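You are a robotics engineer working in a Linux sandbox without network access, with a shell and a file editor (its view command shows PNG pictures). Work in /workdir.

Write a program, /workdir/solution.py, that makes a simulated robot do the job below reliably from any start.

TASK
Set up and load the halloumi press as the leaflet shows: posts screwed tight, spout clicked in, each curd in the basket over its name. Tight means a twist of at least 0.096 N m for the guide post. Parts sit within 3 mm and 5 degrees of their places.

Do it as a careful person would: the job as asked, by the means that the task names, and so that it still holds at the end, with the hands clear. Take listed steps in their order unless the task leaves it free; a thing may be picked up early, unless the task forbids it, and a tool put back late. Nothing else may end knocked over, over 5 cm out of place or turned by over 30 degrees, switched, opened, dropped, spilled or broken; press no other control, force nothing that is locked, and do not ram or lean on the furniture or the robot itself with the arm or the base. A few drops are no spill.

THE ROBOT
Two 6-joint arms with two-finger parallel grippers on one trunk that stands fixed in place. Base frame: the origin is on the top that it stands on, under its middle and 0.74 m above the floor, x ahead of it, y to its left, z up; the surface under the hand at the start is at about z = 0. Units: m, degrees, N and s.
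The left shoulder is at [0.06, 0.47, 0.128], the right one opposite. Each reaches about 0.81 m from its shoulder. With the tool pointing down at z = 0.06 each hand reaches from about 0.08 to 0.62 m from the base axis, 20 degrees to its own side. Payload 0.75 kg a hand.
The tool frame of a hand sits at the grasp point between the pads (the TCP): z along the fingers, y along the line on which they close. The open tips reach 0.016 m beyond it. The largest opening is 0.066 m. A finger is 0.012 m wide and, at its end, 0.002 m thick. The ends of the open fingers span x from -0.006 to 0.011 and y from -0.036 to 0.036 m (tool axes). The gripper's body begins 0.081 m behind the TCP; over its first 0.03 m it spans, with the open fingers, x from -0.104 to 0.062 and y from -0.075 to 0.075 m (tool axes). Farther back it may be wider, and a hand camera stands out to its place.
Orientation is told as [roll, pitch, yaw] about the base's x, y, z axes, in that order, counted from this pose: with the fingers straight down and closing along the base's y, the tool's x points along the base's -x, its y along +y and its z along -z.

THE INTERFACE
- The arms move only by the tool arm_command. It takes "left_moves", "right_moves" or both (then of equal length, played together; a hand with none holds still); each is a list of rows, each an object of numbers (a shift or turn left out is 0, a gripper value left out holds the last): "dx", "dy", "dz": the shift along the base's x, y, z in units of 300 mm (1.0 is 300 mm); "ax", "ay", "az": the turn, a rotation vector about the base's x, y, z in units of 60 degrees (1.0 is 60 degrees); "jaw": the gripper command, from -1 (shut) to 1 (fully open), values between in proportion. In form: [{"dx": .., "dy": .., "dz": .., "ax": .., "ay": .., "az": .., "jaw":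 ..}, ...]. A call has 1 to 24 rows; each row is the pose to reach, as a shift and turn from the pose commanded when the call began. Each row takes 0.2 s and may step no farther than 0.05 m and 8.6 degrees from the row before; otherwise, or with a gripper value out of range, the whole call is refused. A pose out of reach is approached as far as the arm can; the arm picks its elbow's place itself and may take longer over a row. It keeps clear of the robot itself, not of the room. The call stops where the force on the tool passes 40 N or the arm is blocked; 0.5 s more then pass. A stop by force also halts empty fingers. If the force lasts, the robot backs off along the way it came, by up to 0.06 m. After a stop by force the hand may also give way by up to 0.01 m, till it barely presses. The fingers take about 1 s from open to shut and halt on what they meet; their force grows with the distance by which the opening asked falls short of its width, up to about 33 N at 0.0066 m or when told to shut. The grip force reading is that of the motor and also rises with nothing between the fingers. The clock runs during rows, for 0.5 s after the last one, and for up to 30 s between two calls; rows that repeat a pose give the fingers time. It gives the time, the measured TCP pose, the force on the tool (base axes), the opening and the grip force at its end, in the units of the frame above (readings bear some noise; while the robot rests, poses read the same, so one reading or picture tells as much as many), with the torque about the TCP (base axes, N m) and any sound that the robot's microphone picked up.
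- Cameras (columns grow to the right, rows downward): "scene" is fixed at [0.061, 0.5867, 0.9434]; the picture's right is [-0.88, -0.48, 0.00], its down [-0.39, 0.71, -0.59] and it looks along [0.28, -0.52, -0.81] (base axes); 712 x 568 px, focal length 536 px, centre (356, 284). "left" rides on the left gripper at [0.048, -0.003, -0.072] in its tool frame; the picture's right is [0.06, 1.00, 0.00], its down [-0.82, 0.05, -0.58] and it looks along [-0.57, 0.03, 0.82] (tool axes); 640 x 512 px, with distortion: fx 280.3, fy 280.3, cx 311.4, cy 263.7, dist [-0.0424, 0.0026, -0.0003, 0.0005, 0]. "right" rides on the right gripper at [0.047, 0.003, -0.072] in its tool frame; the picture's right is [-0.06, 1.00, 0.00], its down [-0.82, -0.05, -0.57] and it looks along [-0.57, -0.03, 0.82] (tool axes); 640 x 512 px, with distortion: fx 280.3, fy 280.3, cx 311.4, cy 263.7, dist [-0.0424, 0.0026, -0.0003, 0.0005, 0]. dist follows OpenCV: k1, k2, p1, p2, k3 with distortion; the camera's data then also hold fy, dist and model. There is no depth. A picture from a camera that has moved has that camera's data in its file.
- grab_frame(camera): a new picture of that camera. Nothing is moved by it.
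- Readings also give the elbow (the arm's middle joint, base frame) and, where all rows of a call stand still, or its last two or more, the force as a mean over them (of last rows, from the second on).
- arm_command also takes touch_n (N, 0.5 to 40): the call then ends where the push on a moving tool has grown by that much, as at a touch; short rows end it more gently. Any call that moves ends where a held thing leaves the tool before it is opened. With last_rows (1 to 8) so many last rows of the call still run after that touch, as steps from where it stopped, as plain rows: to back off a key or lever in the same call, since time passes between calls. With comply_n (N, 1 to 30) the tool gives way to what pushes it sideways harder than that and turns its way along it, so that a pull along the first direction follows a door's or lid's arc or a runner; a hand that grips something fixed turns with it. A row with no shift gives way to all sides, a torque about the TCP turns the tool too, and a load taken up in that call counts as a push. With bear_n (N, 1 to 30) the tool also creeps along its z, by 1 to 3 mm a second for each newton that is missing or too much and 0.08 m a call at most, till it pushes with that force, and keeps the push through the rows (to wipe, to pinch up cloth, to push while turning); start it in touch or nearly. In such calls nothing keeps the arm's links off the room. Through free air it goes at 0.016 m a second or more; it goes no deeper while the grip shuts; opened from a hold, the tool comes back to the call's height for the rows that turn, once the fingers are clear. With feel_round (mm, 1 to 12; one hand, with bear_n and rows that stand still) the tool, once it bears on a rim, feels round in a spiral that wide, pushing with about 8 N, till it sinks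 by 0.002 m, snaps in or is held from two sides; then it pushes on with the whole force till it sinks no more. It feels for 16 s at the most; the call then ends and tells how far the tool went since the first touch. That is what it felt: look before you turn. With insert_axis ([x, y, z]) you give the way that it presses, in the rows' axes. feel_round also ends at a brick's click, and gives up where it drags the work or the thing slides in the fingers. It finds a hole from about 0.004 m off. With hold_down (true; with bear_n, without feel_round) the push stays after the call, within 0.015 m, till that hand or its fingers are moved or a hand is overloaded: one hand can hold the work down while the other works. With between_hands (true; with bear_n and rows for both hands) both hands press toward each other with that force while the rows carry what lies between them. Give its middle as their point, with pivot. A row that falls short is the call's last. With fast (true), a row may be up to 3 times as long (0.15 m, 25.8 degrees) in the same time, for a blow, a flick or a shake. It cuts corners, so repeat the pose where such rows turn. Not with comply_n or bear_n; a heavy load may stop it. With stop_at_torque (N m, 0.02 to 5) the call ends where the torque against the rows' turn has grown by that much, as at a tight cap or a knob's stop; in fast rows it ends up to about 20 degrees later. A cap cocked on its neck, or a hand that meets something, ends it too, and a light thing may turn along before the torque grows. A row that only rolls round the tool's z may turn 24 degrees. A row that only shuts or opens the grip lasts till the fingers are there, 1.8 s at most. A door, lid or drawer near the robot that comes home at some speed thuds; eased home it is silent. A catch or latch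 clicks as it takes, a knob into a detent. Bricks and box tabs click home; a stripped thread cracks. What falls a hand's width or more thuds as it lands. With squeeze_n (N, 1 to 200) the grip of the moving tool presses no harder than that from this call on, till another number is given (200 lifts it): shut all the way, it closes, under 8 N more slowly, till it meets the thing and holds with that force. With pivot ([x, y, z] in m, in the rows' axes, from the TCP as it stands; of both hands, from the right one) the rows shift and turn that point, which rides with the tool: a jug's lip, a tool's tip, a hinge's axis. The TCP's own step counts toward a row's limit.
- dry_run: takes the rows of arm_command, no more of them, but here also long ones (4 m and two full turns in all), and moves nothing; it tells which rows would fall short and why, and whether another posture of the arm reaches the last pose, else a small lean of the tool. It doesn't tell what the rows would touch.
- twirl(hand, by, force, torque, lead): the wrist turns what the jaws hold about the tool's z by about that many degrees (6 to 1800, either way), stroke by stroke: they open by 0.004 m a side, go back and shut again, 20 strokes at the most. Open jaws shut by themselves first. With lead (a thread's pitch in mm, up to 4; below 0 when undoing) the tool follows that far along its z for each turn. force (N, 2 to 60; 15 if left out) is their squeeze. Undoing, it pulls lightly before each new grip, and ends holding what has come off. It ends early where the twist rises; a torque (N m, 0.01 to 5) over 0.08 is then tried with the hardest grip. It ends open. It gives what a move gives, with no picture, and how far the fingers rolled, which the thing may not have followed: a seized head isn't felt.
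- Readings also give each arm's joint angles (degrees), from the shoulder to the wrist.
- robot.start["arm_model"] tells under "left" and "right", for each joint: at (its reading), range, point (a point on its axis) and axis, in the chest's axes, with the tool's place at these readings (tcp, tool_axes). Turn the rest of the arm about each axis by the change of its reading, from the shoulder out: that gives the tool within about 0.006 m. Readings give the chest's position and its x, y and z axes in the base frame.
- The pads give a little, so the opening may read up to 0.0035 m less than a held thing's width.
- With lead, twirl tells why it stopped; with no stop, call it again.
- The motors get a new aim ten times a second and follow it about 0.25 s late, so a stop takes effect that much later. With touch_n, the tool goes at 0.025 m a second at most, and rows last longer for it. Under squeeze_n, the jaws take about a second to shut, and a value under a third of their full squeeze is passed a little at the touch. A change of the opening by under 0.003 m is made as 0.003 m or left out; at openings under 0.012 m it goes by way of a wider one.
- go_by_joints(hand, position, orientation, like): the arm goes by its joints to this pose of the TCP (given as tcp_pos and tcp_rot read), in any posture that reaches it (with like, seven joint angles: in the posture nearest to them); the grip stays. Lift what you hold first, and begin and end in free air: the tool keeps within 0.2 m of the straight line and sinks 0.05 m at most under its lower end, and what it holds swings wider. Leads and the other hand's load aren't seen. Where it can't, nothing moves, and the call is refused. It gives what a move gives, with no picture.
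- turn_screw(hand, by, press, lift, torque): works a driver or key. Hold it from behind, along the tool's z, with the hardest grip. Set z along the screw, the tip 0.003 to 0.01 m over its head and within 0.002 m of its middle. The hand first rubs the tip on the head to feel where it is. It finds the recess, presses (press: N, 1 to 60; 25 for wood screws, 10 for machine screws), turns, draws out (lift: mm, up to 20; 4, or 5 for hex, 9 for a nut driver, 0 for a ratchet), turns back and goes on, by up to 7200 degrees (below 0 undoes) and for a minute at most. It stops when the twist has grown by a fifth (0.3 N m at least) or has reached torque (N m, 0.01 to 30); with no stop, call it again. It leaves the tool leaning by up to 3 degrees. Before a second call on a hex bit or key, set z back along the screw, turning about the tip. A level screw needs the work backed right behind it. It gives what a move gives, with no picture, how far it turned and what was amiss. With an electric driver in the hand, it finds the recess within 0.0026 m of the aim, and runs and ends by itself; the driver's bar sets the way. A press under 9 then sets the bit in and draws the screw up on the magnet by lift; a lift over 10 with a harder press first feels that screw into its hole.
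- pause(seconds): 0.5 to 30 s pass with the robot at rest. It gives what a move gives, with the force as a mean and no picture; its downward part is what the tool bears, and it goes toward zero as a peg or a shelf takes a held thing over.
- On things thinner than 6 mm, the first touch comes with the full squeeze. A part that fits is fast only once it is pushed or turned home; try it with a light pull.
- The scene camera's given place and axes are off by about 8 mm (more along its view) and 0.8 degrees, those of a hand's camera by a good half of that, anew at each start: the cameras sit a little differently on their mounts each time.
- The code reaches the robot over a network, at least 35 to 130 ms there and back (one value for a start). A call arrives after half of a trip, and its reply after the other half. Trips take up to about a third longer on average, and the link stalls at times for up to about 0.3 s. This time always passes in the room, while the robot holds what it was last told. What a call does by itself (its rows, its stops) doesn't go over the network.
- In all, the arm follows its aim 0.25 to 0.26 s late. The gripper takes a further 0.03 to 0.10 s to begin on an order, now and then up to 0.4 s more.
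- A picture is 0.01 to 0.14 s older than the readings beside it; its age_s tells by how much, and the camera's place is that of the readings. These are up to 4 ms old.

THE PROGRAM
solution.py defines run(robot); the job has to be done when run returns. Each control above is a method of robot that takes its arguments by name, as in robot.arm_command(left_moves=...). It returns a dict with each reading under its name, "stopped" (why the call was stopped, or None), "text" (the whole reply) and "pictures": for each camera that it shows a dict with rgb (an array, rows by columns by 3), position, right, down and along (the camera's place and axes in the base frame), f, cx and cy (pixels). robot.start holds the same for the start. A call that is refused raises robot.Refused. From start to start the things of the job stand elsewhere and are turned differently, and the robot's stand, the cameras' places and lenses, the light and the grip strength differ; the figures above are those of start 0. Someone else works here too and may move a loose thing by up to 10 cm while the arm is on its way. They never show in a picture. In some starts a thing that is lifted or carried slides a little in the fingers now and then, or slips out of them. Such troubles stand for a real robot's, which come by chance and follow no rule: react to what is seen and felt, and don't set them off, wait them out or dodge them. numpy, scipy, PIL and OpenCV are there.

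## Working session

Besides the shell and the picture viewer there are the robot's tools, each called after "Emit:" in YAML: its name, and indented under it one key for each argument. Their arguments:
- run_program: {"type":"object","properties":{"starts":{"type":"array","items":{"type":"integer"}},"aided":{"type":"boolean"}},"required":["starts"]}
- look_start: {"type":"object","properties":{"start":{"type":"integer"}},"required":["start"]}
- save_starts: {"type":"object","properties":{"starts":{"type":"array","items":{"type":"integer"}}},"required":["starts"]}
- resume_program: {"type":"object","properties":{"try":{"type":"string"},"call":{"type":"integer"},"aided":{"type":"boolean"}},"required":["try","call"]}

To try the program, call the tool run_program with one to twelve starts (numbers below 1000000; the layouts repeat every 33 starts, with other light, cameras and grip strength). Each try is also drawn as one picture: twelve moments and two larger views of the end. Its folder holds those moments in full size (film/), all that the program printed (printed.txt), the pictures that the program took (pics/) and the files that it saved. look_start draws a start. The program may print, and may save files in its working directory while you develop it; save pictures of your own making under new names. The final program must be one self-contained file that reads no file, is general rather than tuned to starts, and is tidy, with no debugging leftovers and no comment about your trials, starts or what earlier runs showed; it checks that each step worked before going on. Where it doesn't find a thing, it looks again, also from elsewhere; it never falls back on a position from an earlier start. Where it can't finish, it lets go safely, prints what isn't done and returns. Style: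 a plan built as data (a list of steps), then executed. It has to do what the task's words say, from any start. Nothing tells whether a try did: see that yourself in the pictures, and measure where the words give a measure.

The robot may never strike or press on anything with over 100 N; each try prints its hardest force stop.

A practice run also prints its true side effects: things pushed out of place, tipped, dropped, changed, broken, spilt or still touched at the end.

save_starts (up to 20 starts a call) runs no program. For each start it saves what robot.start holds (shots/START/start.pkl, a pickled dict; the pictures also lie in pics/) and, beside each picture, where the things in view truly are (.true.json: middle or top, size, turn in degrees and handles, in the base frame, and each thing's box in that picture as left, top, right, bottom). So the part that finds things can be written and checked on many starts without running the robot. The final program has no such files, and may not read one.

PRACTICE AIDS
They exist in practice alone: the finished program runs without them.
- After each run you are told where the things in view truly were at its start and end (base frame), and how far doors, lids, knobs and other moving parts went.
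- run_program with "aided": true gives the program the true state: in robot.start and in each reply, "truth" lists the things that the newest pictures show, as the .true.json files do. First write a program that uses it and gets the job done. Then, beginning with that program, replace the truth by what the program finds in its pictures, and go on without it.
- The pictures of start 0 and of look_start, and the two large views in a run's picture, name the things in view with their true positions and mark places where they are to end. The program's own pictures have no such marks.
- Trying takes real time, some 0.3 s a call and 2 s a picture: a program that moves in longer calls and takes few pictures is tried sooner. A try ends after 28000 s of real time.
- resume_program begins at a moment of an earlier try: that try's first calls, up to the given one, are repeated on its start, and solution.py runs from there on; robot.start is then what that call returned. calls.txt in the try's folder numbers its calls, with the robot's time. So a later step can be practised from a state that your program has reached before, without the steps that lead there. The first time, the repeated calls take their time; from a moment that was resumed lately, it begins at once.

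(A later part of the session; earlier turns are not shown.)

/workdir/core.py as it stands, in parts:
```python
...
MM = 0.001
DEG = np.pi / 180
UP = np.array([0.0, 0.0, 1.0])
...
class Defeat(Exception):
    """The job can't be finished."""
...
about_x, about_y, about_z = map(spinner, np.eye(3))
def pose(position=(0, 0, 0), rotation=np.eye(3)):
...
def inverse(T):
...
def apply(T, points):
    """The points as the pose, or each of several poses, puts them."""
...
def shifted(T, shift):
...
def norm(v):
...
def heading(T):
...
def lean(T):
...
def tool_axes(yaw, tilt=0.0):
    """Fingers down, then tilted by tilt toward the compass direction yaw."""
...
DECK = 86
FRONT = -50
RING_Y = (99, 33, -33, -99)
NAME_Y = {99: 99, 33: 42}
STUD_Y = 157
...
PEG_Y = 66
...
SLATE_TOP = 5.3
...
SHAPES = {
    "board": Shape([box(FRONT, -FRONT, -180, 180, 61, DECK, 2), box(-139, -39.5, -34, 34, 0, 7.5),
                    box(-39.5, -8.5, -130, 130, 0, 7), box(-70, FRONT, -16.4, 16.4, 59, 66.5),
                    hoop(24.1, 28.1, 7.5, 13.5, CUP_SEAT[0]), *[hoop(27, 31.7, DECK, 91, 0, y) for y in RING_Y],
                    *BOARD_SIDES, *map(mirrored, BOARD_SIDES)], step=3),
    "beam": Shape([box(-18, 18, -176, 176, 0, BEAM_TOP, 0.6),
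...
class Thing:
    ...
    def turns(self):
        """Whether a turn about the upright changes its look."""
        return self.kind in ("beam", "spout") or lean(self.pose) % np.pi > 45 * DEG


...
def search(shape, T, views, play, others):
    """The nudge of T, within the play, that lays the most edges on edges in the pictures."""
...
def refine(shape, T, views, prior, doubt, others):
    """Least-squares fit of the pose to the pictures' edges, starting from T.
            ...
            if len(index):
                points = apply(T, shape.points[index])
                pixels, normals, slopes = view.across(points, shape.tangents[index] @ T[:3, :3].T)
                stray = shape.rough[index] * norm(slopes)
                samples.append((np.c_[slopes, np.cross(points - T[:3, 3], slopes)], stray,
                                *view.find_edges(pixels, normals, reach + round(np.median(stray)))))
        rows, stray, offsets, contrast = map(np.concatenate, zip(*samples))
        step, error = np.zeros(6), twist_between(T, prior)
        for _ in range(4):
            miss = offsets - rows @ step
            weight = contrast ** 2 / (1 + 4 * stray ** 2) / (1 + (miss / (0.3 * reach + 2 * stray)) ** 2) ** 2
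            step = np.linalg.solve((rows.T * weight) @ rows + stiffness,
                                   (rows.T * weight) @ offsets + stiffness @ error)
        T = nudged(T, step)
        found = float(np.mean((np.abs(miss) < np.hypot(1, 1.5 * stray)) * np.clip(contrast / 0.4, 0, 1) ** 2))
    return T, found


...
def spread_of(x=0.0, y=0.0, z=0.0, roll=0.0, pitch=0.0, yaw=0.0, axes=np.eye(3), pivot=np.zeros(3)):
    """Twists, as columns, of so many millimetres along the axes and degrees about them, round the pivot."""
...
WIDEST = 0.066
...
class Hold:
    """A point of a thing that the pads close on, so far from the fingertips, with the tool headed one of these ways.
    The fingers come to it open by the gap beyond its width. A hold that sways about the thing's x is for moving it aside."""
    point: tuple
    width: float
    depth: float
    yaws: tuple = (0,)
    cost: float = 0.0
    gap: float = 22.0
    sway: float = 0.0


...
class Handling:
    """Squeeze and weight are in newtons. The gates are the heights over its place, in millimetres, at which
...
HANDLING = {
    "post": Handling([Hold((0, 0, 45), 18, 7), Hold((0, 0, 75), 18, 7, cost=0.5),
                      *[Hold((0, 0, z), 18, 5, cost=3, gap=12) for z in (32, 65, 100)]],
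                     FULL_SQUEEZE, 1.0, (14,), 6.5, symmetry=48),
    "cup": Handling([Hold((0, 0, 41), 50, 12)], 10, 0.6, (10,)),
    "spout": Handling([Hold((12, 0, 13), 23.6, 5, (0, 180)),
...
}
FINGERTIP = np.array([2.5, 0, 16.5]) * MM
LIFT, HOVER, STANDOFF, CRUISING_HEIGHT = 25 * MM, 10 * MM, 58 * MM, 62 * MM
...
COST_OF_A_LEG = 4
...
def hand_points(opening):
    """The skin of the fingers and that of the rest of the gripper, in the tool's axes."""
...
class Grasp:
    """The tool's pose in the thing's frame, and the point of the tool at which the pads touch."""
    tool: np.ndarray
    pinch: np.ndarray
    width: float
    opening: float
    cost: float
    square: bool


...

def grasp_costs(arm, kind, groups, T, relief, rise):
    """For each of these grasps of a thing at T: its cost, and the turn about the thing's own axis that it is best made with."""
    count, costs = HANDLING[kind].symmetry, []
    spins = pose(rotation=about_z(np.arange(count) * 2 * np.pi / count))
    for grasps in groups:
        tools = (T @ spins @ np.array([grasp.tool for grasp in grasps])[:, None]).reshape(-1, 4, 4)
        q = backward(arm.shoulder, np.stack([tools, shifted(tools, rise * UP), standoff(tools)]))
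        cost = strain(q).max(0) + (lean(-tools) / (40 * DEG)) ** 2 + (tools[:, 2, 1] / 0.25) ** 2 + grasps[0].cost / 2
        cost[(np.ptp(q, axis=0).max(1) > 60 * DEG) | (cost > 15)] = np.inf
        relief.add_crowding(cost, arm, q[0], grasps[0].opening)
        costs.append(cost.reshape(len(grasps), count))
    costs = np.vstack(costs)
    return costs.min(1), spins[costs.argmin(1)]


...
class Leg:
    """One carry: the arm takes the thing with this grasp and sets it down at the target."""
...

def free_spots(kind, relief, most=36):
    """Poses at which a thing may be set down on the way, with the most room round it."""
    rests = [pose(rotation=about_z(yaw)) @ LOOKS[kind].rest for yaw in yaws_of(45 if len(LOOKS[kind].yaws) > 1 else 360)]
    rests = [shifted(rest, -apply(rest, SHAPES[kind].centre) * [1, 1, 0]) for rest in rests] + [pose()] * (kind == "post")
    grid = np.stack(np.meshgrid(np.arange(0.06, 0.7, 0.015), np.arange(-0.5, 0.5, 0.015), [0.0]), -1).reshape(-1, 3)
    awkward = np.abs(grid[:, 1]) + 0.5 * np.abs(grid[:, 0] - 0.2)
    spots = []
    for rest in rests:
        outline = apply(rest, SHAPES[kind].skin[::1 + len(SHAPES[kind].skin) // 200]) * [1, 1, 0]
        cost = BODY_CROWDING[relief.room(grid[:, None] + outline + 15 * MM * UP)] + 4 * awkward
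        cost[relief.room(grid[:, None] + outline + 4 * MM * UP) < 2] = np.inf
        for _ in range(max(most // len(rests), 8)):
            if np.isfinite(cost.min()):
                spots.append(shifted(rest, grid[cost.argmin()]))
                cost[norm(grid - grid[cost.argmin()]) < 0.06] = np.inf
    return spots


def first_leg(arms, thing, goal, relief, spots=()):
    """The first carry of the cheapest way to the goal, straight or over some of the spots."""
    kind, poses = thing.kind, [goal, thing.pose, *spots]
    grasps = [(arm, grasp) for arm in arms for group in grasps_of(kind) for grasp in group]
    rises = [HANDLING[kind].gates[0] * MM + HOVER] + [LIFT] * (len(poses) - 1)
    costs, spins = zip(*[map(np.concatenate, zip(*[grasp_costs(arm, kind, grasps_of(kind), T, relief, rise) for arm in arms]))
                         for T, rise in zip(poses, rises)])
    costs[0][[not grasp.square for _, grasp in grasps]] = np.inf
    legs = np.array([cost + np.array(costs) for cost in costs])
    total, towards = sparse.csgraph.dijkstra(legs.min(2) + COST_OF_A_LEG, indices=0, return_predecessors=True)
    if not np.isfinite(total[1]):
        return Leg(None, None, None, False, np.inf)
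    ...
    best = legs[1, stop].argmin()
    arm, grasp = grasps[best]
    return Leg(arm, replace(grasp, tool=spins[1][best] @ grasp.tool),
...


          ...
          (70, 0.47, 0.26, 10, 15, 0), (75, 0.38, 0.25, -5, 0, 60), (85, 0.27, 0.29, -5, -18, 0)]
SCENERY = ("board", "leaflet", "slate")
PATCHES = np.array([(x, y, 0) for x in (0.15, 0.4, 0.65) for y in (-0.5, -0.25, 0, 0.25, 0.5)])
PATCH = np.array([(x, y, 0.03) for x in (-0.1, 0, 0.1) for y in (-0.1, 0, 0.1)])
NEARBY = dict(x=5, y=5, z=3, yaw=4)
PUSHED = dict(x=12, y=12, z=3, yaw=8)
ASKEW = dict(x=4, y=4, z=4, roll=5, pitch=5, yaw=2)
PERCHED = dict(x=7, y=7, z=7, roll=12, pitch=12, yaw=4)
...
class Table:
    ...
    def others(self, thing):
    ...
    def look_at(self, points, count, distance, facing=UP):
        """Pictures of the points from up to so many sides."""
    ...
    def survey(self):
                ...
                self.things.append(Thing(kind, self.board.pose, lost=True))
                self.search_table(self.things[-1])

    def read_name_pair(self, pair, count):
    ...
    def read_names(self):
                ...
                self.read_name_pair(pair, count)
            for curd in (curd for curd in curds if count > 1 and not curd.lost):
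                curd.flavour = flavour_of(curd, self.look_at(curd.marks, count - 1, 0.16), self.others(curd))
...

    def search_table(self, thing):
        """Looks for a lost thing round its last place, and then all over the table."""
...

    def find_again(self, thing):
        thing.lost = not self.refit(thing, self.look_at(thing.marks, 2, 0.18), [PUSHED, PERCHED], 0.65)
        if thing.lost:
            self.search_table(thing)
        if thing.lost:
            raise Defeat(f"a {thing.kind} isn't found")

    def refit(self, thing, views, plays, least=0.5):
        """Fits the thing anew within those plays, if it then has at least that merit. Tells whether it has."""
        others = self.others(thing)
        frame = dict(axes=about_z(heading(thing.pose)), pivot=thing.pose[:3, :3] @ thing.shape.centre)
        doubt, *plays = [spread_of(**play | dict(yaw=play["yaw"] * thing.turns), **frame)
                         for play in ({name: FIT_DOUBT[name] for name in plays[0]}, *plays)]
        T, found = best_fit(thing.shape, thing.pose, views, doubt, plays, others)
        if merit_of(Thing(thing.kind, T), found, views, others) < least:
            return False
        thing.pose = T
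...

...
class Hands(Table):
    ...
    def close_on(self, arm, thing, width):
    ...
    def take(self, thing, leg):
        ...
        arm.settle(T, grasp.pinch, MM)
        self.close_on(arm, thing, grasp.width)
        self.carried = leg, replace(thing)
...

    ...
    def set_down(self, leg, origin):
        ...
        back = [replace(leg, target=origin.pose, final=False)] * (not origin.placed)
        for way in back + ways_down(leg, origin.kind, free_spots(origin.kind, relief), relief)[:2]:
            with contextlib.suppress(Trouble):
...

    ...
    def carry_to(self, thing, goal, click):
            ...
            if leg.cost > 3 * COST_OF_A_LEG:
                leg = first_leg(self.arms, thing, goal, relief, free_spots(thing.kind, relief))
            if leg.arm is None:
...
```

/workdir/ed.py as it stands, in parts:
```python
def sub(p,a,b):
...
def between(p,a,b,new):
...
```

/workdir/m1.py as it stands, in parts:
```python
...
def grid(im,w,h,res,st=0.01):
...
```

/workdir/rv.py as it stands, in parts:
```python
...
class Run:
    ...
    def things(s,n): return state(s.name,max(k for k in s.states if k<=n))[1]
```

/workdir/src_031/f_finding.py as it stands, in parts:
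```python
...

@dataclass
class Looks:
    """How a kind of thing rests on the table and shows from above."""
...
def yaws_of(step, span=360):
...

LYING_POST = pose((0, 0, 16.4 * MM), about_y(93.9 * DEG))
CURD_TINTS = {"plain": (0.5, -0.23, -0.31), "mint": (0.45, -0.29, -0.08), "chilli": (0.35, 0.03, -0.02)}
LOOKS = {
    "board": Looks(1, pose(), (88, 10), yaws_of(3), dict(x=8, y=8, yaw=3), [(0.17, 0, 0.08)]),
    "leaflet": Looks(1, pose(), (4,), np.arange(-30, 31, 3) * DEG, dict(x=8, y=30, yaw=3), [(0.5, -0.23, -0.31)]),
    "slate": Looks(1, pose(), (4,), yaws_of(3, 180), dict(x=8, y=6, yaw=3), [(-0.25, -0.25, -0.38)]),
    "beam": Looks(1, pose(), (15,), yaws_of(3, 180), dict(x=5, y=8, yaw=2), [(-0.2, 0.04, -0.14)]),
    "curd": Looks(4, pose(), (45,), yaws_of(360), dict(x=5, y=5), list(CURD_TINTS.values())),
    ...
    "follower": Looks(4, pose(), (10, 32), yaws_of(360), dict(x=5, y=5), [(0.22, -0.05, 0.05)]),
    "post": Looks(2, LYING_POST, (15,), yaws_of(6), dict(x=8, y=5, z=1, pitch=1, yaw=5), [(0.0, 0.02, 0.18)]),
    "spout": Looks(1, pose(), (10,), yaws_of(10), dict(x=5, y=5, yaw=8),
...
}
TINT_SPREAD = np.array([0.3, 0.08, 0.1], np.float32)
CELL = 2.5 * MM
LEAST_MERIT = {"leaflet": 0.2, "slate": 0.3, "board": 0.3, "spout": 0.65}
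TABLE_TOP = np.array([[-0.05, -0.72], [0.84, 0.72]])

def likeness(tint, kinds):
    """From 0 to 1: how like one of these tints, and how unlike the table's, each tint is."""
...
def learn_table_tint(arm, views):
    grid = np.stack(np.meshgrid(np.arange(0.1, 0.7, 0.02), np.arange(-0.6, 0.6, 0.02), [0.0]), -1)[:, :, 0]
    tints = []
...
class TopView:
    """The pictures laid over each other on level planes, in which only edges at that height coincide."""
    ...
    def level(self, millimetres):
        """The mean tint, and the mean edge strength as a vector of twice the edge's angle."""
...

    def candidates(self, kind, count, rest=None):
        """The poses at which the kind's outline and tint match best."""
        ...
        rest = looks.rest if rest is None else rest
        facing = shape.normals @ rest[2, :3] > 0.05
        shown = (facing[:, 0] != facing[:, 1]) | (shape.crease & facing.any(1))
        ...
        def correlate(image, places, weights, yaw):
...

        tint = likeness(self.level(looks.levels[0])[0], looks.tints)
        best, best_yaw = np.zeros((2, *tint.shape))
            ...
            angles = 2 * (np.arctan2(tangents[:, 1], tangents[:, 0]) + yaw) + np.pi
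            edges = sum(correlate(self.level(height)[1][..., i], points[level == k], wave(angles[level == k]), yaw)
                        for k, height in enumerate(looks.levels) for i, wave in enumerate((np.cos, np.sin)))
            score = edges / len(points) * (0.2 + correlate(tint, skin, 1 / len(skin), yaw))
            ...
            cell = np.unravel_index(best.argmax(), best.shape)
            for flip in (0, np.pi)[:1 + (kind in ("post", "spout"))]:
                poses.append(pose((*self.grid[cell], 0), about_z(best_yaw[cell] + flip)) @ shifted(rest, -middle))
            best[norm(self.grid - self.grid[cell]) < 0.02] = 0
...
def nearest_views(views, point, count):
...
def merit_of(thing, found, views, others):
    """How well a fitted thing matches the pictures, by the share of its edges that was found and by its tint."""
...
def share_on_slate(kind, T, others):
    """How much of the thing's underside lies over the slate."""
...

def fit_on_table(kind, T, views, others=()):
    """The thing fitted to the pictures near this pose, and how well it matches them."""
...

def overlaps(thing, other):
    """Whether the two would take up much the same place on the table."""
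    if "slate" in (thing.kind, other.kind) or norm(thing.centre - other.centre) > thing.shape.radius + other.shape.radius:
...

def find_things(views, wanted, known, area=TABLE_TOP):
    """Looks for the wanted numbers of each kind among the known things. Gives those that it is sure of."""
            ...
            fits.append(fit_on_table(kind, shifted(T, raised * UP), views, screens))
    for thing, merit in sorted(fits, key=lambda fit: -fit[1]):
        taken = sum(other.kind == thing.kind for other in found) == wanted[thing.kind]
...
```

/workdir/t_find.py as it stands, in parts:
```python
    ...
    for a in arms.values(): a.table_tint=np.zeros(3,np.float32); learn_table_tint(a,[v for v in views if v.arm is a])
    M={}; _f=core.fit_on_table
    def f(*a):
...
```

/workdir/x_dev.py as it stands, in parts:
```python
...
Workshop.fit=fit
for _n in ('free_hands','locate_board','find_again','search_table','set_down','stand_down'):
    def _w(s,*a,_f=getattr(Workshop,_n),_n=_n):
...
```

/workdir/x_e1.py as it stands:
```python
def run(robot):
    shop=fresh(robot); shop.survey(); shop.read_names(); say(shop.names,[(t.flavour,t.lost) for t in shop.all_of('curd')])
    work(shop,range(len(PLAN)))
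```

```bash
cd /workdir && python3 - <<'E'
from ed import *
sub('c','''        return self.kind in ("beam", "spout") or lean(self.pose) % np.pi > 45 * DEG
''','''        return self.kind in ("beam", "spout") or abs(self.pose[2, 2]) < 0.7

    @property
    def tipped(self):
        return bool(lean(self.pose) > 30 * DEG)
''')
# ---- finding
sub('f','''LYING_POST = pose((0, 0, 16.4 * MM), about_y(93.9 * DEG))
''','''def resting(kind, pitch, roll=0):
    """The pose in which the kind rests on the table when it is tipped over by so many degrees."""
    T = pose(rotation=about_y(pitch * DEG) @ about_x(roll * DEG))
    return shifted(T, -apply(T, np.vstack(SHAPES[kind].lofts))[:, 2].min() * UP)


TIPPINGS = {"post": [(93.9,)], "cup": [(85.8,), (180,)], "spout": [(-90,), (175,), (0, 90), (0, -90)],
            "basket": [(83.5,), (180,)], "curd": [(85,), (180,)], "follower": [(123.7,), (180,)],
            "beam": [(90,)], "weight": [(90,)]}
RESTS = {kind: [pose(), *[resting(kind, *angles) for angles in tippings]] for kind, tippings in TIPPINGS.items()}
''')
sub('f','Looks(2, LYING_POST,','Looks(2, RESTS["post"][1],')
sub('f','''TINT_SPREAD =''','''UNEVEN = dict(z=4, roll=14, pitch=14)
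TINT_SPREAD =''')
between('f','    def candidates(self','        facing = shape.normals @','''    def candidates(self, kind, count, looks, floor=0):
        """The poses at which the kind's outline and tint match best, on a floor so many millimetres high."""
        shape, rest = SHAPES[kind], looks.rest
''')
sub('f','''tint = likeness(self.level(looks.levels[0])[0], looks.tints)''','''tint = likeness(self.level(floor + looks.levels[0])[0], looks.tints)''')
sub('f','''correlate(self.level(height)[1][..., i], points[level == k], wave(angles[level == k]), yaw)
''','''correlate(self.level(floor + height)[1][..., i], points[level == k], wave(angles[level == k]), yaw)
''')
sub('f','''            for flip in (0, np.pi)[:1 + (kind in ("post", "spout"))]:
                poses.append(pose((*self.grid[cell], 0), about_z''','''            for flip in (0, np.pi)[:1 + (len(looks.yaws) > 1 and shape.radius < 0.1)]:
                poses.append(pose((*self.grid[cell], floor * MM), about_z''')
between('f','def fit_on_table(','def overlaps(','''def fit_near(kind, T, views, play, others):
    """The thing fitted to the pictures within the play round this pose, and how well it matches them."""
    shape = SHAPES[kind]
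    views = nearest_views(views, apply(T, shape.centre), 8 if shape.radius > 0.1 else 4)
    spread = spread_of(**play, axes=about_z(heading(T @ inverse(LOOKS[kind].rest))), pivot=T[:3, :3] @ shape.centre)
    T = search(shape, T, views, spread, others)
    T, found = refine(shape, T, views, T, spread / 2, others)
    thing = Thing(kind, T)
    return thing, merit_of(thing, found, views, others)


''')
sub('f','''    """Whether the two would take up much the same place on the table."""''','''    """Whether the two would take up much the same place, as seen from above."""''')
between('f','def find_things(','    for thing, merit in sorted','''def find_things(views, wanted, known):
    """Looks for the wanted numbers of each kind among the known things. Gives those that it is sure of."""
    screens = [thing for thing in known if thing.kind in SCENERY]
    top, fits, found = TopView(views, TABLE_TOP, screens), [], []
    for kind, count in wanted.items():
        for T in top.candidates(kind, count + 4, LOOKS[kind]):
            share = share_on_slate(kind, T, screens)
            play = LOOKS[kind].play | (UNEVEN if 0 < share < 0.65 else {})
            fits.append(fit_near(kind, shifted(T, SLATE_TOP * MM * min(1, 2 * share) * UP), views, play, screens))
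''')
open('src/f_finding.py','a').write('''

def looks_at_rest(kind, rest):
    """How the kind shows from above when it rests like this."""
    if np.allclose(rest, LOOKS[kind].rest):
        return LOOKS[kind]
    top, turns = int(apply(rest, SHAPES[kind].skin)[:, 2].max() / MM), Thing(kind, rest).turns
    return replace(LOOKS[kind], rest=rest, levels=range(top - 3, 0, -12), yaws=yaws_of(6 if turns else 360),
                   play=dict(x=6, y=6, yaw=5 * turns))


def find_stray(thing, views, known, middle):
    """Fits of a thing that was moved or fell: at its last pose, and in any rest on the table or the board round the middle."""
    kind, screens = thing.kind, [other for other in known if other.kind in SCENERY]
    board = next(other for other in screens if other.kind == "board")
    top = TopView(views, (middle[:2] + [[-0.2], [0.2]]).clip(*TABLE_TOP), screens)
    fits = [fit_near(kind, thing.pose, views, dict(x=6, y=6, yaw=4 * thing.turns) | UNEVEN, known)]
    for rest, floor in itertools.product(RESTS[kind], (0, DECK)):
        looks = looks_at_rest(kind, rest)
        for T in top.candidates(kind, 3, looks, floor):
            on_board = (np.abs(apply(inverse(board.pose), Thing(kind, T).centre))[:2] < DECK_HALF).all()
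            if on_board == (floor > 0):
                fit = fit_near(kind, shifted(T, 2 * MM * UP), views, looks.play | UNEVEN, known)
                fits += [fit] * (not any(overlaps(fit[0], other) for other in known if other is not board))
    return fits
''')
sub('f','''CELL = 2.5 * MM
''','''CELL = 2.5 * MM
SCENERY = ("board", "leaflet", "slate")
''')
sub('h','''SCENERY = ("board", "leaflet", "slate")
''','')
sub('b','''FRONT = -50
''','''FRONT = -50
DECK_HALF = np.array([50, 180]) * MM
''')
# ---- workshop: searching
sub('h','''PATCHES = np.array([(x, y, 0) for''','''PATCHES = np.array([(x, y, 0.03) for''')
sub('h','''PATCH = np.array([(x, y, 0.03) for''','''PATCH = np.array([(x, y, 0) for''')
sub('h','''PUSHED = dict(x=12, y=12, z=3, yaw=8)
''','')
sub('h','''                self.search_table(self.things[-1])
''','''                self.find_again(self.things[-1])
''')
between('h','    def search_table(self','    def refit(','''    def find_again(self, thing):
        """Looks for a lost thing round its last place and then, till it is seen clearly, all over the table."""
        found, merit = None, 0.5
        for middle in [thing.centre, *PATCHES[norm(PATCHES - thing.centre).argsort()]]:
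            with contextlib.suppress(Trouble):
                views = self.look_at(middle + PATCH, 4, 0.24)
                for fit in find_stray(thing, views, self.others(thing), middle):
                    found, merit = max((found, merit), fit, key=lambda option: option[1])
            if merit > 0.7:
                break
        if not found:
            raise Defeat(f"a {thing.kind} isn't found")
        thing.placed &= bool(norm(found.centre - thing.centre) < 15 * MM)
        thing.pose, thing.lost = found.pose, False

''')
sub('h','''            for curd in (curd for curd in curds if count > 1 and not curd.lost):''','''            for curd in curds if count > 1 else ():''')
# ---- planning
between('g','@dataclass\nclass Hold','@dataclass\nclass Handling','''FROM_ABOVE, ALL_ROUND = range(-32, 57, 8), range(-180, 180, 6)


@dataclass
class Hold:
    """A point of a thing that the pads close on, so far from the fingertips, with the tool headed and tilted in
    one of these ways. The fingers come to it open by the gap beyond its width. A hold that sways about the
    thing's x is for moving it aside, and only one that goes all round serves a thing that is tipped over."""
    point: tuple
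    width: float
    depth: float
    yaws: tuple = (0,)
    cost: float = 0.0
    gap: float = 22.0
    sway: float = 0.0
    tilts: range = FROM_ABOVE


''')
sub('g','''    "post": Handling([Hold((0, 0, 45), 18, 7), Hold((0, 0, 75), 18, 7, cost=0.5),
                      *[Hold((0, 0, z), 18, 5, cost=3, gap=12) for z in (32, 65, 100)]],''',
'''    "post": Handling([Hold((0, 0, 45), 18, 7, tilts=ALL_ROUND), Hold((0, 0, 75), 18, 7, cost=0.5, tilts=ALL_ROUND),
                      *[Hold((0, 0, z), 18, 5, cost=3, gap=12, tilts=ALL_ROUND) for z in (32, 65, 100)]],''')
sub('g','''FINGERTIP = np.array(''','''RIGHTING_HOLDS = {
    "post": [],
    "cup": [Hold((0, 0, 22), 49.5, 10)],
    "spout": [Hold((14, 0, 8), 23.6, 4, (0, 180)), *[Hold((16, y, 8), 16, 4, (0, 180), sway=90) for y in (-10, 10)]],
    "basket": [Hold((0, 0, 18), 54, 10)],
    "curd": [Hold((0, 0, 23), 46, 10)],
    "follower": [Hold((0, 0, 24), 17.5, 5, gap=38), Hold((0, 0, 4), 47, 8)],
    "beam": [Hold((0, y, 32), 12, 10, (0, 180)) for y in (-PEG_Y, PEG_Y)],
    "weight": [Hold((0, 0, 15), 50, 10)],
}
FINGERTIP = np.array(''')
between('g','    cost: float\n    square: bool','def grasp_costs(','''    hold: Hold


@functools.cache
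def grasps_of(kind, tipped):
    """For each of the kind's holds, the grasps in which only the pads touch it."""
    skin, groups = cKDTree(SHAPES[kind].skin), []

    def gaps(tool, opening):
        return np.array([skin.query(apply(tool, part), distance_upper_bound=0.01)[0].min() for part in hand_points(opening)])

    for hold in HANDLING[kind].holds + [replace(hold, tilts=ALL_ROUND) for hold in RIGHTING_HOLDS[kind] if tipped]:
        pinch, opening, grasps = FINGERTIP - hold.depth * MM * UP, min((hold.width + hold.gap) * MM, WIDEST), []
        for yaw, tilt in itertools.product(hold.yaws, hold.tilts):
            tool = pose(np.array(hold.point) * MM, about_x(hold.sway * DEG) @ tool_axes(yaw * DEG, tilt * DEG)) @ pose(-pinch)
            if all((gaps(tool, width) > [2 * MM, 7 * MM]).all() for width in (opening, min(opening, (hold.width + 22) * MM))):
                grasps.append(Grasp(tool, pinch, opening, hold))
        groups.append(grasps)
    return [grasps for grasps in groups if grasps]


''')
sub('g','''    pinch: np.ndarray
    width: float
''','''    pinch: np.ndarray
''')
sub('g','''+ (tools[:, 2, 1] / 0.25) ** 2 + grasps[0].cost / 2
        cost[(np.ptp(q, axis=0).max(1) > 60 * DEG) | (cost > 15)] = np.inf
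''','''+ (tools[:, 2, 1] / 0.25) ** 2 + hold.cost / 2
        cost[(np.ptp(q, axis=0).max(1) > 60 * DEG) | (cost > 15) | (Thing(kind, T).tipped and hold.tilts != ALL_ROUND)] = np.inf
''')
sub('g','''    for grasps in groups:
        tools = (T @''','''    for grasps in groups:
        hold = grasps[0].hold
        tools = (T @''')
between('g','def free_spots(','    grid = np.stack','''def free_spots(thing, relief, most=36):
    """Poses at which the thing may be set down on the way, with the most room round it. An upright one stays so."""
    kind = thing.kind
    rests = [pose(rotation=about_z(yaw)) @ rest for rest in (RESTS[kind] if thing.tipped else [pose()])
             for yaw in yaws_of(45 if Thing(kind, rest).turns else 360)]
    rests = [shifted(rest, -apply(rest, SHAPES[kind].centre) * [1, 1, 0]) for rest in rests]
''')
between('g','    kind, poses = thing.kind, [goal','    arm, grasp = grasps[best]','''    kind, poses, groups = thing.kind, [goal, thing.pose, *spots], grasps_of(thing.kind, thing.tipped)
    grasps = [(arm, grasp) for arm in arms for group in groups for grasp in group]
    rises = [HANDLING[kind].gates[0] * MM + HOVER] + [LIFT] * (len(poses) - 1)
    costs, spins = zip(*[map(np.concatenate, zip(*[grasp_costs(arm, kind, groups, T, relief, rise) for arm in arms]))
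                         for T, rise in zip(poses, rises)])
    costs = np.array(costs)
    costs[0, [grasp.hold.sway != 0 for _, grasp in grasps]] = np.inf
    legs = np.array([(cost + costs).min(1) for cost in costs])
    total, towards = sparse.csgraph.dijkstra(legs + COST_OF_A_LEG, indices=0, return_predecessors=True)
    if not np.isfinite(total[1]):
        return Leg(None, None, None, False, np.inf)
    stop = towards[1]
    best = (costs[1] + costs[stop]).argmin()
''')
sub('h','self.close_on(arm, thing, grasp.width)','self.close_on(arm, thing, grasp.hold.width * MM)')
sub('h','free_spots(origin.kind, relief)','free_spots(origin, relief)')
sub('h','free_spots(thing.kind, relief)','free_spots(thing, relief)')
sub('h','''        for _ in range(4):
            relief = self.relief(thing)''','''        for _ in range(6):
            relief = self.relief(thing)''')
E
sed -i "s/'find_again','search_table',/'find_again',/" x_dev.py; sed -i 's/core.fit_on_table/core.fit_near/g' t_find.py
python3 build.py x_dev.py x_e1.py && python3 - <<'E'
from core import *
for k in HANDLING:
    print(k,[round(r[2,3]*1e3,1) for r in RESTS[k]],[len(g) for g in grasps_of(k,False)],[len(g) for g in grasps_of(k,True)][len(grasps_of(k,False)):])
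for g in grasps_of('follower',True): print([int(round(np.arctan2(x.tool[0,2],-x.tool[2,2])/DEG)) for x in g])
E
```

```text
post [np.float64(0.0), np.float64(16.8)] [55, 60, 32, 48, 45] []
cup [np.float64(0.0), np.float64(22.8), np.float64(46.0)] [12] [60]
spout [np.float64(0.0), np.float64(0.0), np.float64(17.8), np.float64(11.9), np.float64(11.9)] [24, 24, 24, 24, 24, 24] [120, 120, 120]
basket [np.float64(0.0), np.float64(24.8), np.float64(35.8)] [12] [60]
curd [np.float64(0.0), np.float64(20.6), np.float64(44.0)] [12] [60]
follower [np.float64(0.0), np.float64(23.7), np.float64(30.0)] [12] [36, 60]
beam [np.float64(0.0), np.float64(18.0)] [17, 17, 18, 17, 17, 285, 285] [62, 62]
weight [np.float64(0.0), np.float64(24.8)] [12] [60]
[-32, -24, -16, -8, 0, 8, 16, 24, 32, 40, 48, 56]
[-102, -96, -90, -84, -78, -72, -66, -60, -54, -48, -42, -36, -30, -24, -18, -12, -6, 0, 6, 12, 18, 24, 30, 36, 42, 48, 54, 60, 66, 72, 78, 84, 90, 96, 102, 108]
[-180, -174, -168, -162, -156, -150, -144, -138, -132, -126, -120, -114, -108, -102, -96, -90, -84, -78, -72, -66, -60, -54, -48, -42, -36, -30, -24, -18, -12, -6, 0, 6, 12, 18, 24, 30, 36, 42, 48, 54, 60, 66, 72, 78, 84, 90, 96, 102, 108, 114, 120, 126, 132, 138, 144, 150, 156, 162, 168, 174]
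```

```bash
cd /workdir && ls && wc -l src/*.py
```

```text
__pycache__
an1.py
an10.py
an2.py
an3.py
an4.py
an5.py
an6.py
an7.py
an8.py
an9.py
build.py
core.py
devlib.py
dims.py
dv.py
ed.py
geo.py
kin.py
lg.sh
m1.py
m2.py
m3.py
m4.py
m5.py
mont.py
pics
runs
rv.py
sfm.py
shots
solution.py
src
src_031
src_bak1
src_bak2
src_bak3
start0
state
strokes.py
t_aft.py
t_bask.py
t_brd.py
t_brd2.py
t_brd3.py
t_cal.py
t_col.py
t_curd.py
t_dbg.py
t_det.py
t_det2.py
t_drv.py
t_fail.py
t_find.py
t_fol.py
t_fol2.py
t_fol3.py
t_grip.py
t_grip2.py
t_hand.py
t_inhand.py
t_kin.py
t_lab.py
t_land.py
t_leaf.py
t_map.py
t_mask.py
t_mos.py
t_mz.py
t_names.py
t_open.py
t_perch.py
t_plan.py
t_probe.py
t_probe2.py
t_scale.py
t_screw.py
t_show.py
t_sp.py
t_sp2.py
t_stat.py
t_stroke.py
t_stud.py
t_things.py
t_wall.py
t_why.py
t_zb.py
v
x_dev.py
x_e1.py
x_ident.py
x_ident2.py
x_probe.py
x_servo.py
x_simple.py
x_survey.py
  147 src/a_base.py
  134 src/b_shapes.py
  249 src/c_sight.py
  193 src/d_arm.py
  114 src/e_calibration.py
  253 src/f_finding.py
  327 src/g_planning.py
  551 src/h_workshop.py
 1968 total
```

```bash
cd /workdir && cat build.py && cat x_dev.py && cat x_e1.py && cat ed.py
```

```text
import glob,sys
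src=''.join(open(f).read() for f in sorted(glob.glob('/workdir/src/*.py'))).rstrip()+'\n'
open('/workdir/core.py','w').write(src)
if len(sys.argv)>1:
    extra=''.join('\n\n'+open(f).read() for f in sys.argv[1:] if f!='final')
    open('/workdir/solution.py','w').write(src+extra)
# ---- dev harness
import pickle, os, re, time, copy, traceback
np.set_printoptions(precision=1,suppress=True,linewidth=190)
START=int(re.search(r'start(\d+)',os.getcwd()).group(1)) if 'start' in os.getcwd() else -1
RUN=os.path.basename(os.getcwd())
S6=np.repeat([1e3,1/DEG],3)
class Counted:
    def __init__(s,robot,n=0): s.__dict__.update(r=robot,n=n,start=robot.start,Refused=robot.Refused)
    def __getattr__(s,k):
        f=getattr(s.r,k)
        def g(*a,**kw):
            s.__dict__['n']+=1; return f(*a,**kw)
        return g
ROBOT=None
def say(*a):
    with open('log.txt','a') as f: print('[%d]'%ROBOT.n,*a,file=f)
def shout(*a): say(*a); print('[%d]'%ROBOT.n,*a,flush=True)
def armstate(a): return {k:v for k,v in a.__dict__.items() if k not in('robot','reply','cargo')}
def save(shop,label=''):
    os.makedirs('/workdir/state',exist_ok=True)
    d=dict(arms=[armstate(a) for a in shop.arms],things=[dict(t.__dict__) for t in shop.things],extra=dict(names=shop.names,carried=None,busy=None),parts={PLAN.index(k):shop.things.index(v) for k,v in shop.parts.items()},seated=[PLAN.index(k) for k in shop.seated])
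    pickle.dump(d,open(f'/workdir/state/{RUN}_{ROBOT.n}.pkl','wb')); say('SAVED',label)
def restore(robot,run,n):
    global ROBOT
    ROBOT=Counted(robot,n); d=pickle.load(open(f'/workdir/state/{run}_{n}.pkl','rb'))
    shop=Workshop.__new__(Workshop); shop.arms=[]; shop.__dict__.update(d['extra'])
    for s in d['arms']:
        a=Arm.__new__(Arm); a.__dict__.update(s); a.cargo=None; a.robot=ROBOT; a.read(robot.start); shop.arms.append(a)
    shop.things=[Thing(**t) for t in d['things']]; shop.parts={PLAN[k]:shop.things[v] for k,v in d['parts'].items()}
    shop.seated={PLAN[k] for k in d['seated']}
    return shop
def fresh(robot):
    global ROBOT
    ROBOT=Counted(robot); return Workshop(ROBOT)
def overlay(v,items,name,others=()):
    P=[v.project(apply(T,s.points[v.outline(s,T,others)])) for s,T in items]
    A=np.vstack(P) if sum(map(len,P)) else np.array([[320,256.]])
    half=int(np.clip(np.ptp(A,axis=0).max()/2+35,90,256)); c=(A.min(0)+A.max(0))/2
    x0=int(np.clip(c[0]-half,0,640-2*half)); y0=int(np.clip(c[1]-half,0,512-2*half)); scale=260/half
    im=cv2.resize(v.rgb[y0:y0+2*half,x0:x0+2*half,::-1],(520,520),interpolation=cv2.INTER_CUBIC)
    for p in P:
        for u in (p-[x0,y0]+.5)*scale-.5: cv2.circle(im,(int(round(u[0]*8)),int(round(u[1]*8))),5,(255,255,0),-1,cv2.LINE_AA,3)
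    os.makedirs('ov',exist_ok=True); cv2.imwrite(f'ov/{name}.jpg',cv2.rotate(im,cv2.ROTATE_180))
_look=Arm.look
def look(a):
    v=_look(a); v.call=ROBOT.n; return v
Arm.look=look
_best=best_fit
def best_fit(shape,T,views,doubt,plays,others):
    U,found=_best(shape,T,views,doubt,plays,others)
    kind=([k for k,s in SHAPES.items() if s is shape]+['board'])[0]; st=traceback.extract_stack()
    caller=[f.name for f in st[:-1] if f.name not in('refit','board_shift','<genexpr>','<listcomp>')][-1]
    d=twist_between(T,U); A=views[0].tool[:3,:3] if caller=='fit_in_hand' else np.eye(3)
    c=shape.centre if kind!='board' else apply(inverse(T),np.mean([v.tool[:3,3] for v in views],0))
    say('   ',caller,kind,'found %.2f'%found,'moved',np.r_[(apply(U,c)-apply(T,c))@A,d[3:]@A]*S6)
    with open('fits.pkl','ab') as f: pickle.dump(dict(n=ROBOT.n,caller=caller,kind=kind,T=T,U=U,found=found,doubt=doubt,plays=plays,views=[dict(call=v.call,hand=v.arm.hand,tool=v.tool,pose=v.pose,opening=v.opening) for v in views],others=[(o.kind,o.pose) for o in others]),f)
    for i,v in enumerate(views[-2:]): overlay(v,[(shape,U)],'%04d_%s_%s%s'%(ROBOT.n,kind,caller,'_%d'%v.call if caller in('measure','find_again','locate_board') else ''),others)
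    return U,found
def state(a): return 'w %.1f f %.1f F %s M %s'%(a.opening*1e3,a.reply[a.hand+'_finger_force'],np.array(a.reply[a.hand+'_wrist_force']),a.reply[a.hand+'_moment'])
_send=Arm.send
def send(a,c,**o):
    try: _send(a,c,**o)
    finally:
        for line in a.reply['text'].split('\n'):
            if line.strip() and not re.match('time:|(left|right)(_| joints allow)|chest |stops so far',line): say('   !!',line[:200])
Arm.send=send
_balk=Arm.balk
def balk(a,reason): say('   BALK',a.hand,reason,'q',a.q/DEG,'tcp',a.tool[:3,3]*1e3,state(a)); _balk(a,reason)
Arm.balk=balk
_grip=Arm.grip
def peek(a,kind,U,label):
    v=a.look(); T,f=_best(SHAPES[kind],U,[v],spread_of(1.5,1.5,.3,.5,.5,.1),[spread_of(3,3)],[])
    say('    peek',label,kind,'%.2f'%f,twist_between(U,T)*S6,state(a)); overlay(v,[(SHAPES[kind],U)],'%04d_%s_%s'%(ROBOT.n,kind,label)); return T
_let_go=Hands.let_go
PEEK=None
def let_go(s):
    global PEEK
    a=s.busy[0]; t=a.cargo
    PEEK=(t.kind,t.pose) if t is not None and t.kind in('curd','follower') and a.holding else None
    try: _let_go(s)
    finally:
        if PEEK: peek(a,*PEEK,'away')
        PEEK=None
Hands.let_go=let_go
def grip(a,o,*s,**k):
    if PEEK: peek(a,*PEEK,'held')
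    _grip(a,o,*s,**k)
    if PEEK: peek(a,*PEEK,'open')
    if o==0: say('    grip',state(a))
Arm.grip=grip
_settle=Arm.settle
def settle(a,T,tip,*r,**k):
    m0=a.miss(T,tip); n=ROBOT.n; TRACE.clear()
    try: _settle(a,T,tip,*r,**k)
    finally: say('    settle',m0[:3]*1e3,'->',a.miss(T,tip)*S6,'in',ROBOT.n-n,*(['trace',np.array(TRACE)[:,:3].ravel()*1e3] if len(TRACE)>4 else []))
Arm.settle=settle
_lower=Hands.lower
def lower(s,a,T,way,foot,end,arc):
    n=ROBOT.n; TRACE.clear(); g=_lower(s,a,T,way,foot,end,arc); say('    lower to %.0f: %.1f'%(end*1e3,g*1e3),'lateral',np.array(TRACE)[:,:2].ravel()*1e3 if TRACE else '','z',np.array(TRACE)[:,2]*1e3 if TRACE else '','rot',a.miss(T,foot)[3:]/DEG,state(a)); return g
TRACE=[]; _inch=Arm.inch
def inch(a,T,tip,arc,free=True): _inch(a,T,tip,arc,free); TRACE.append(a.miss(T,tip))
Arm.inch=inch
Hands.lower=lower
def describe(t,leg): say(t.kind,t.flavour,t.centre*1e3,leg.arm.hand,'tilt %.0f/%.0f'%(lean(-t.pose@leg.grasp.tool)/DEG,lean(-leg.target@leg.grasp.tool)/DEG),'pinch',apply(leg.grasp.tool,leg.grasp.pinch)*1e3,'cost %.1f'%leg.cost,'->',leg.target[:3,3]*1e3,'final' if leg.final else '')
def dump(arms,views,name,**more):
    A={a.hand:armstate(a) for a in arms}
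    V=[{**v.__dict__,'arm':v.arm.hand,'colour':None,'rgb':cv2.imencode('.png',v.rgb)[1]} for v in views]
    pickle.dump(dict(arms=A,views=V,**more),open(name,'wb'))
_calibrate=calibrate
def calibrate(arms,views):
    e=_calibrate(arms,views); say('calibrated %.2f'%e); dump(arms,views,'survey.pkl'); return e
_take=Hands.take
def take(s,t,leg): describe(t,leg); _take(s,t,leg)
Hands.take=take
_drive=Arm.drive
def drive(a,T,free=True,relax=True):
    q0,c0,f0=a.q,a.command,a.friction
    _drive(a,T,free,relax)
    with open('drives.pkl','ab') as f: pickle.dump(dict(n=ROBOT.n,hand=a.hand,q0=q0,c0=c0,T=T[-2:],rows=len(T),q1=a.q,c1=a.command,f=f0,free=free,relax=relax,load=a.load,offsets=a.offsets,caller=traceback.extract_stack()[-2].name),f)
    if not relax: say('    stroke Mz %.2f'%a.twist,'w %.1f'%(a.opening*1e3),'off',a.miss(a.tool_at(T[-1]),STROKE_PINCH)[:3]*1e3)
    elif a.load<0: say('    press',a.load,a.miss(a.tool_at(T[-1]),STROKE_PINCH)*S6,state(a))
Arm.drive=drive
_merit=merit_of
def merit_of(t,found,views,others):
    m=_merit(t,found,views,others)
    if traceback.extract_stack()[-2].name=='refit': say('      merit %.2f'%m)
    return m
_measure=Workshop.measure
def measure(s,step,count):
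    r=_measure(s,step,count); t=s.parts[step]; m=inverse(step.place(s.board))@t.pose
    say('    PLACE',t.kind,np.r_[apply(m,t.shape.centre)-t.shape.centre,turn_of(m[:3,:3])]*S6,'misfit %.2f'%r,'board',s.board.pose[:2,3]*1e3,'%.2f'%(heading(s.board.pose)/DEG)); return r
Workshop.measure=measure
_fit=Workshop.fit
def fit(s,step,tol):
    try: _fit(s,step,tol)
    except Trouble as e: shout('TROUBLE step',PLAN.index(step),e); raise
Workshop.fit=fit
for _n in ('free_hands','locate_board','find_again','set_down','stand_down'):
    def _w(s,*a,_f=getattr(Workshop,_n),_n=_n):
        say('  --',_n,*[t.kind for t in a if hasattr(t,'kind')])
        try: _f(s,*a)
        except Trouble as e: shout('  FAILED',_n,e); raise
    setattr(Workshop,_n,_w)
def work(shop,steps):
    try:
        for i in steps:
            step=PLAN[i]; say('=== STEP',i,step.kind,'friction',*[np.round(a.friction/DEG,2).tolist() for a in shop.arms]); save(shop)
            shop.complete(step)
        save(shop); shout('DONE')
    except (Trouble,Defeat) as e: shout('GIVEN UP',i,e)
    finally: shop.stand_down()
def run(robot):
    shop=fresh(robot); shop.survey(); shop.read_names(); say(shop.names,[(t.flavour,t.lost) for t in shop.all_of('curd')])
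    work(shop,range(len(PLAN)))
def sub(p,a,b):
    p='/workdir/src/'+[f for f in __import__('os').listdir('/workdir/src') if f.startswith(p)][0] if len(p)==1 else p
    s=open(p).read(); assert s.count(a)==1,(p,a,s.count(a)); open(p,'w').write(s.replace(a,b))
def between(p,a,b,new):
    p='/workdir/src/'+[f for f in __import__('os').listdir('/workdir/src') if f.startswith(p)][0] if len(p)==1 else p
    s=open(p).read(); assert s.count(a)==1,(p,a,s.count(a)); i=s.index(a); j=s.index(b,i); open(p,'w').write(s[:i]+new+s[j:])
```

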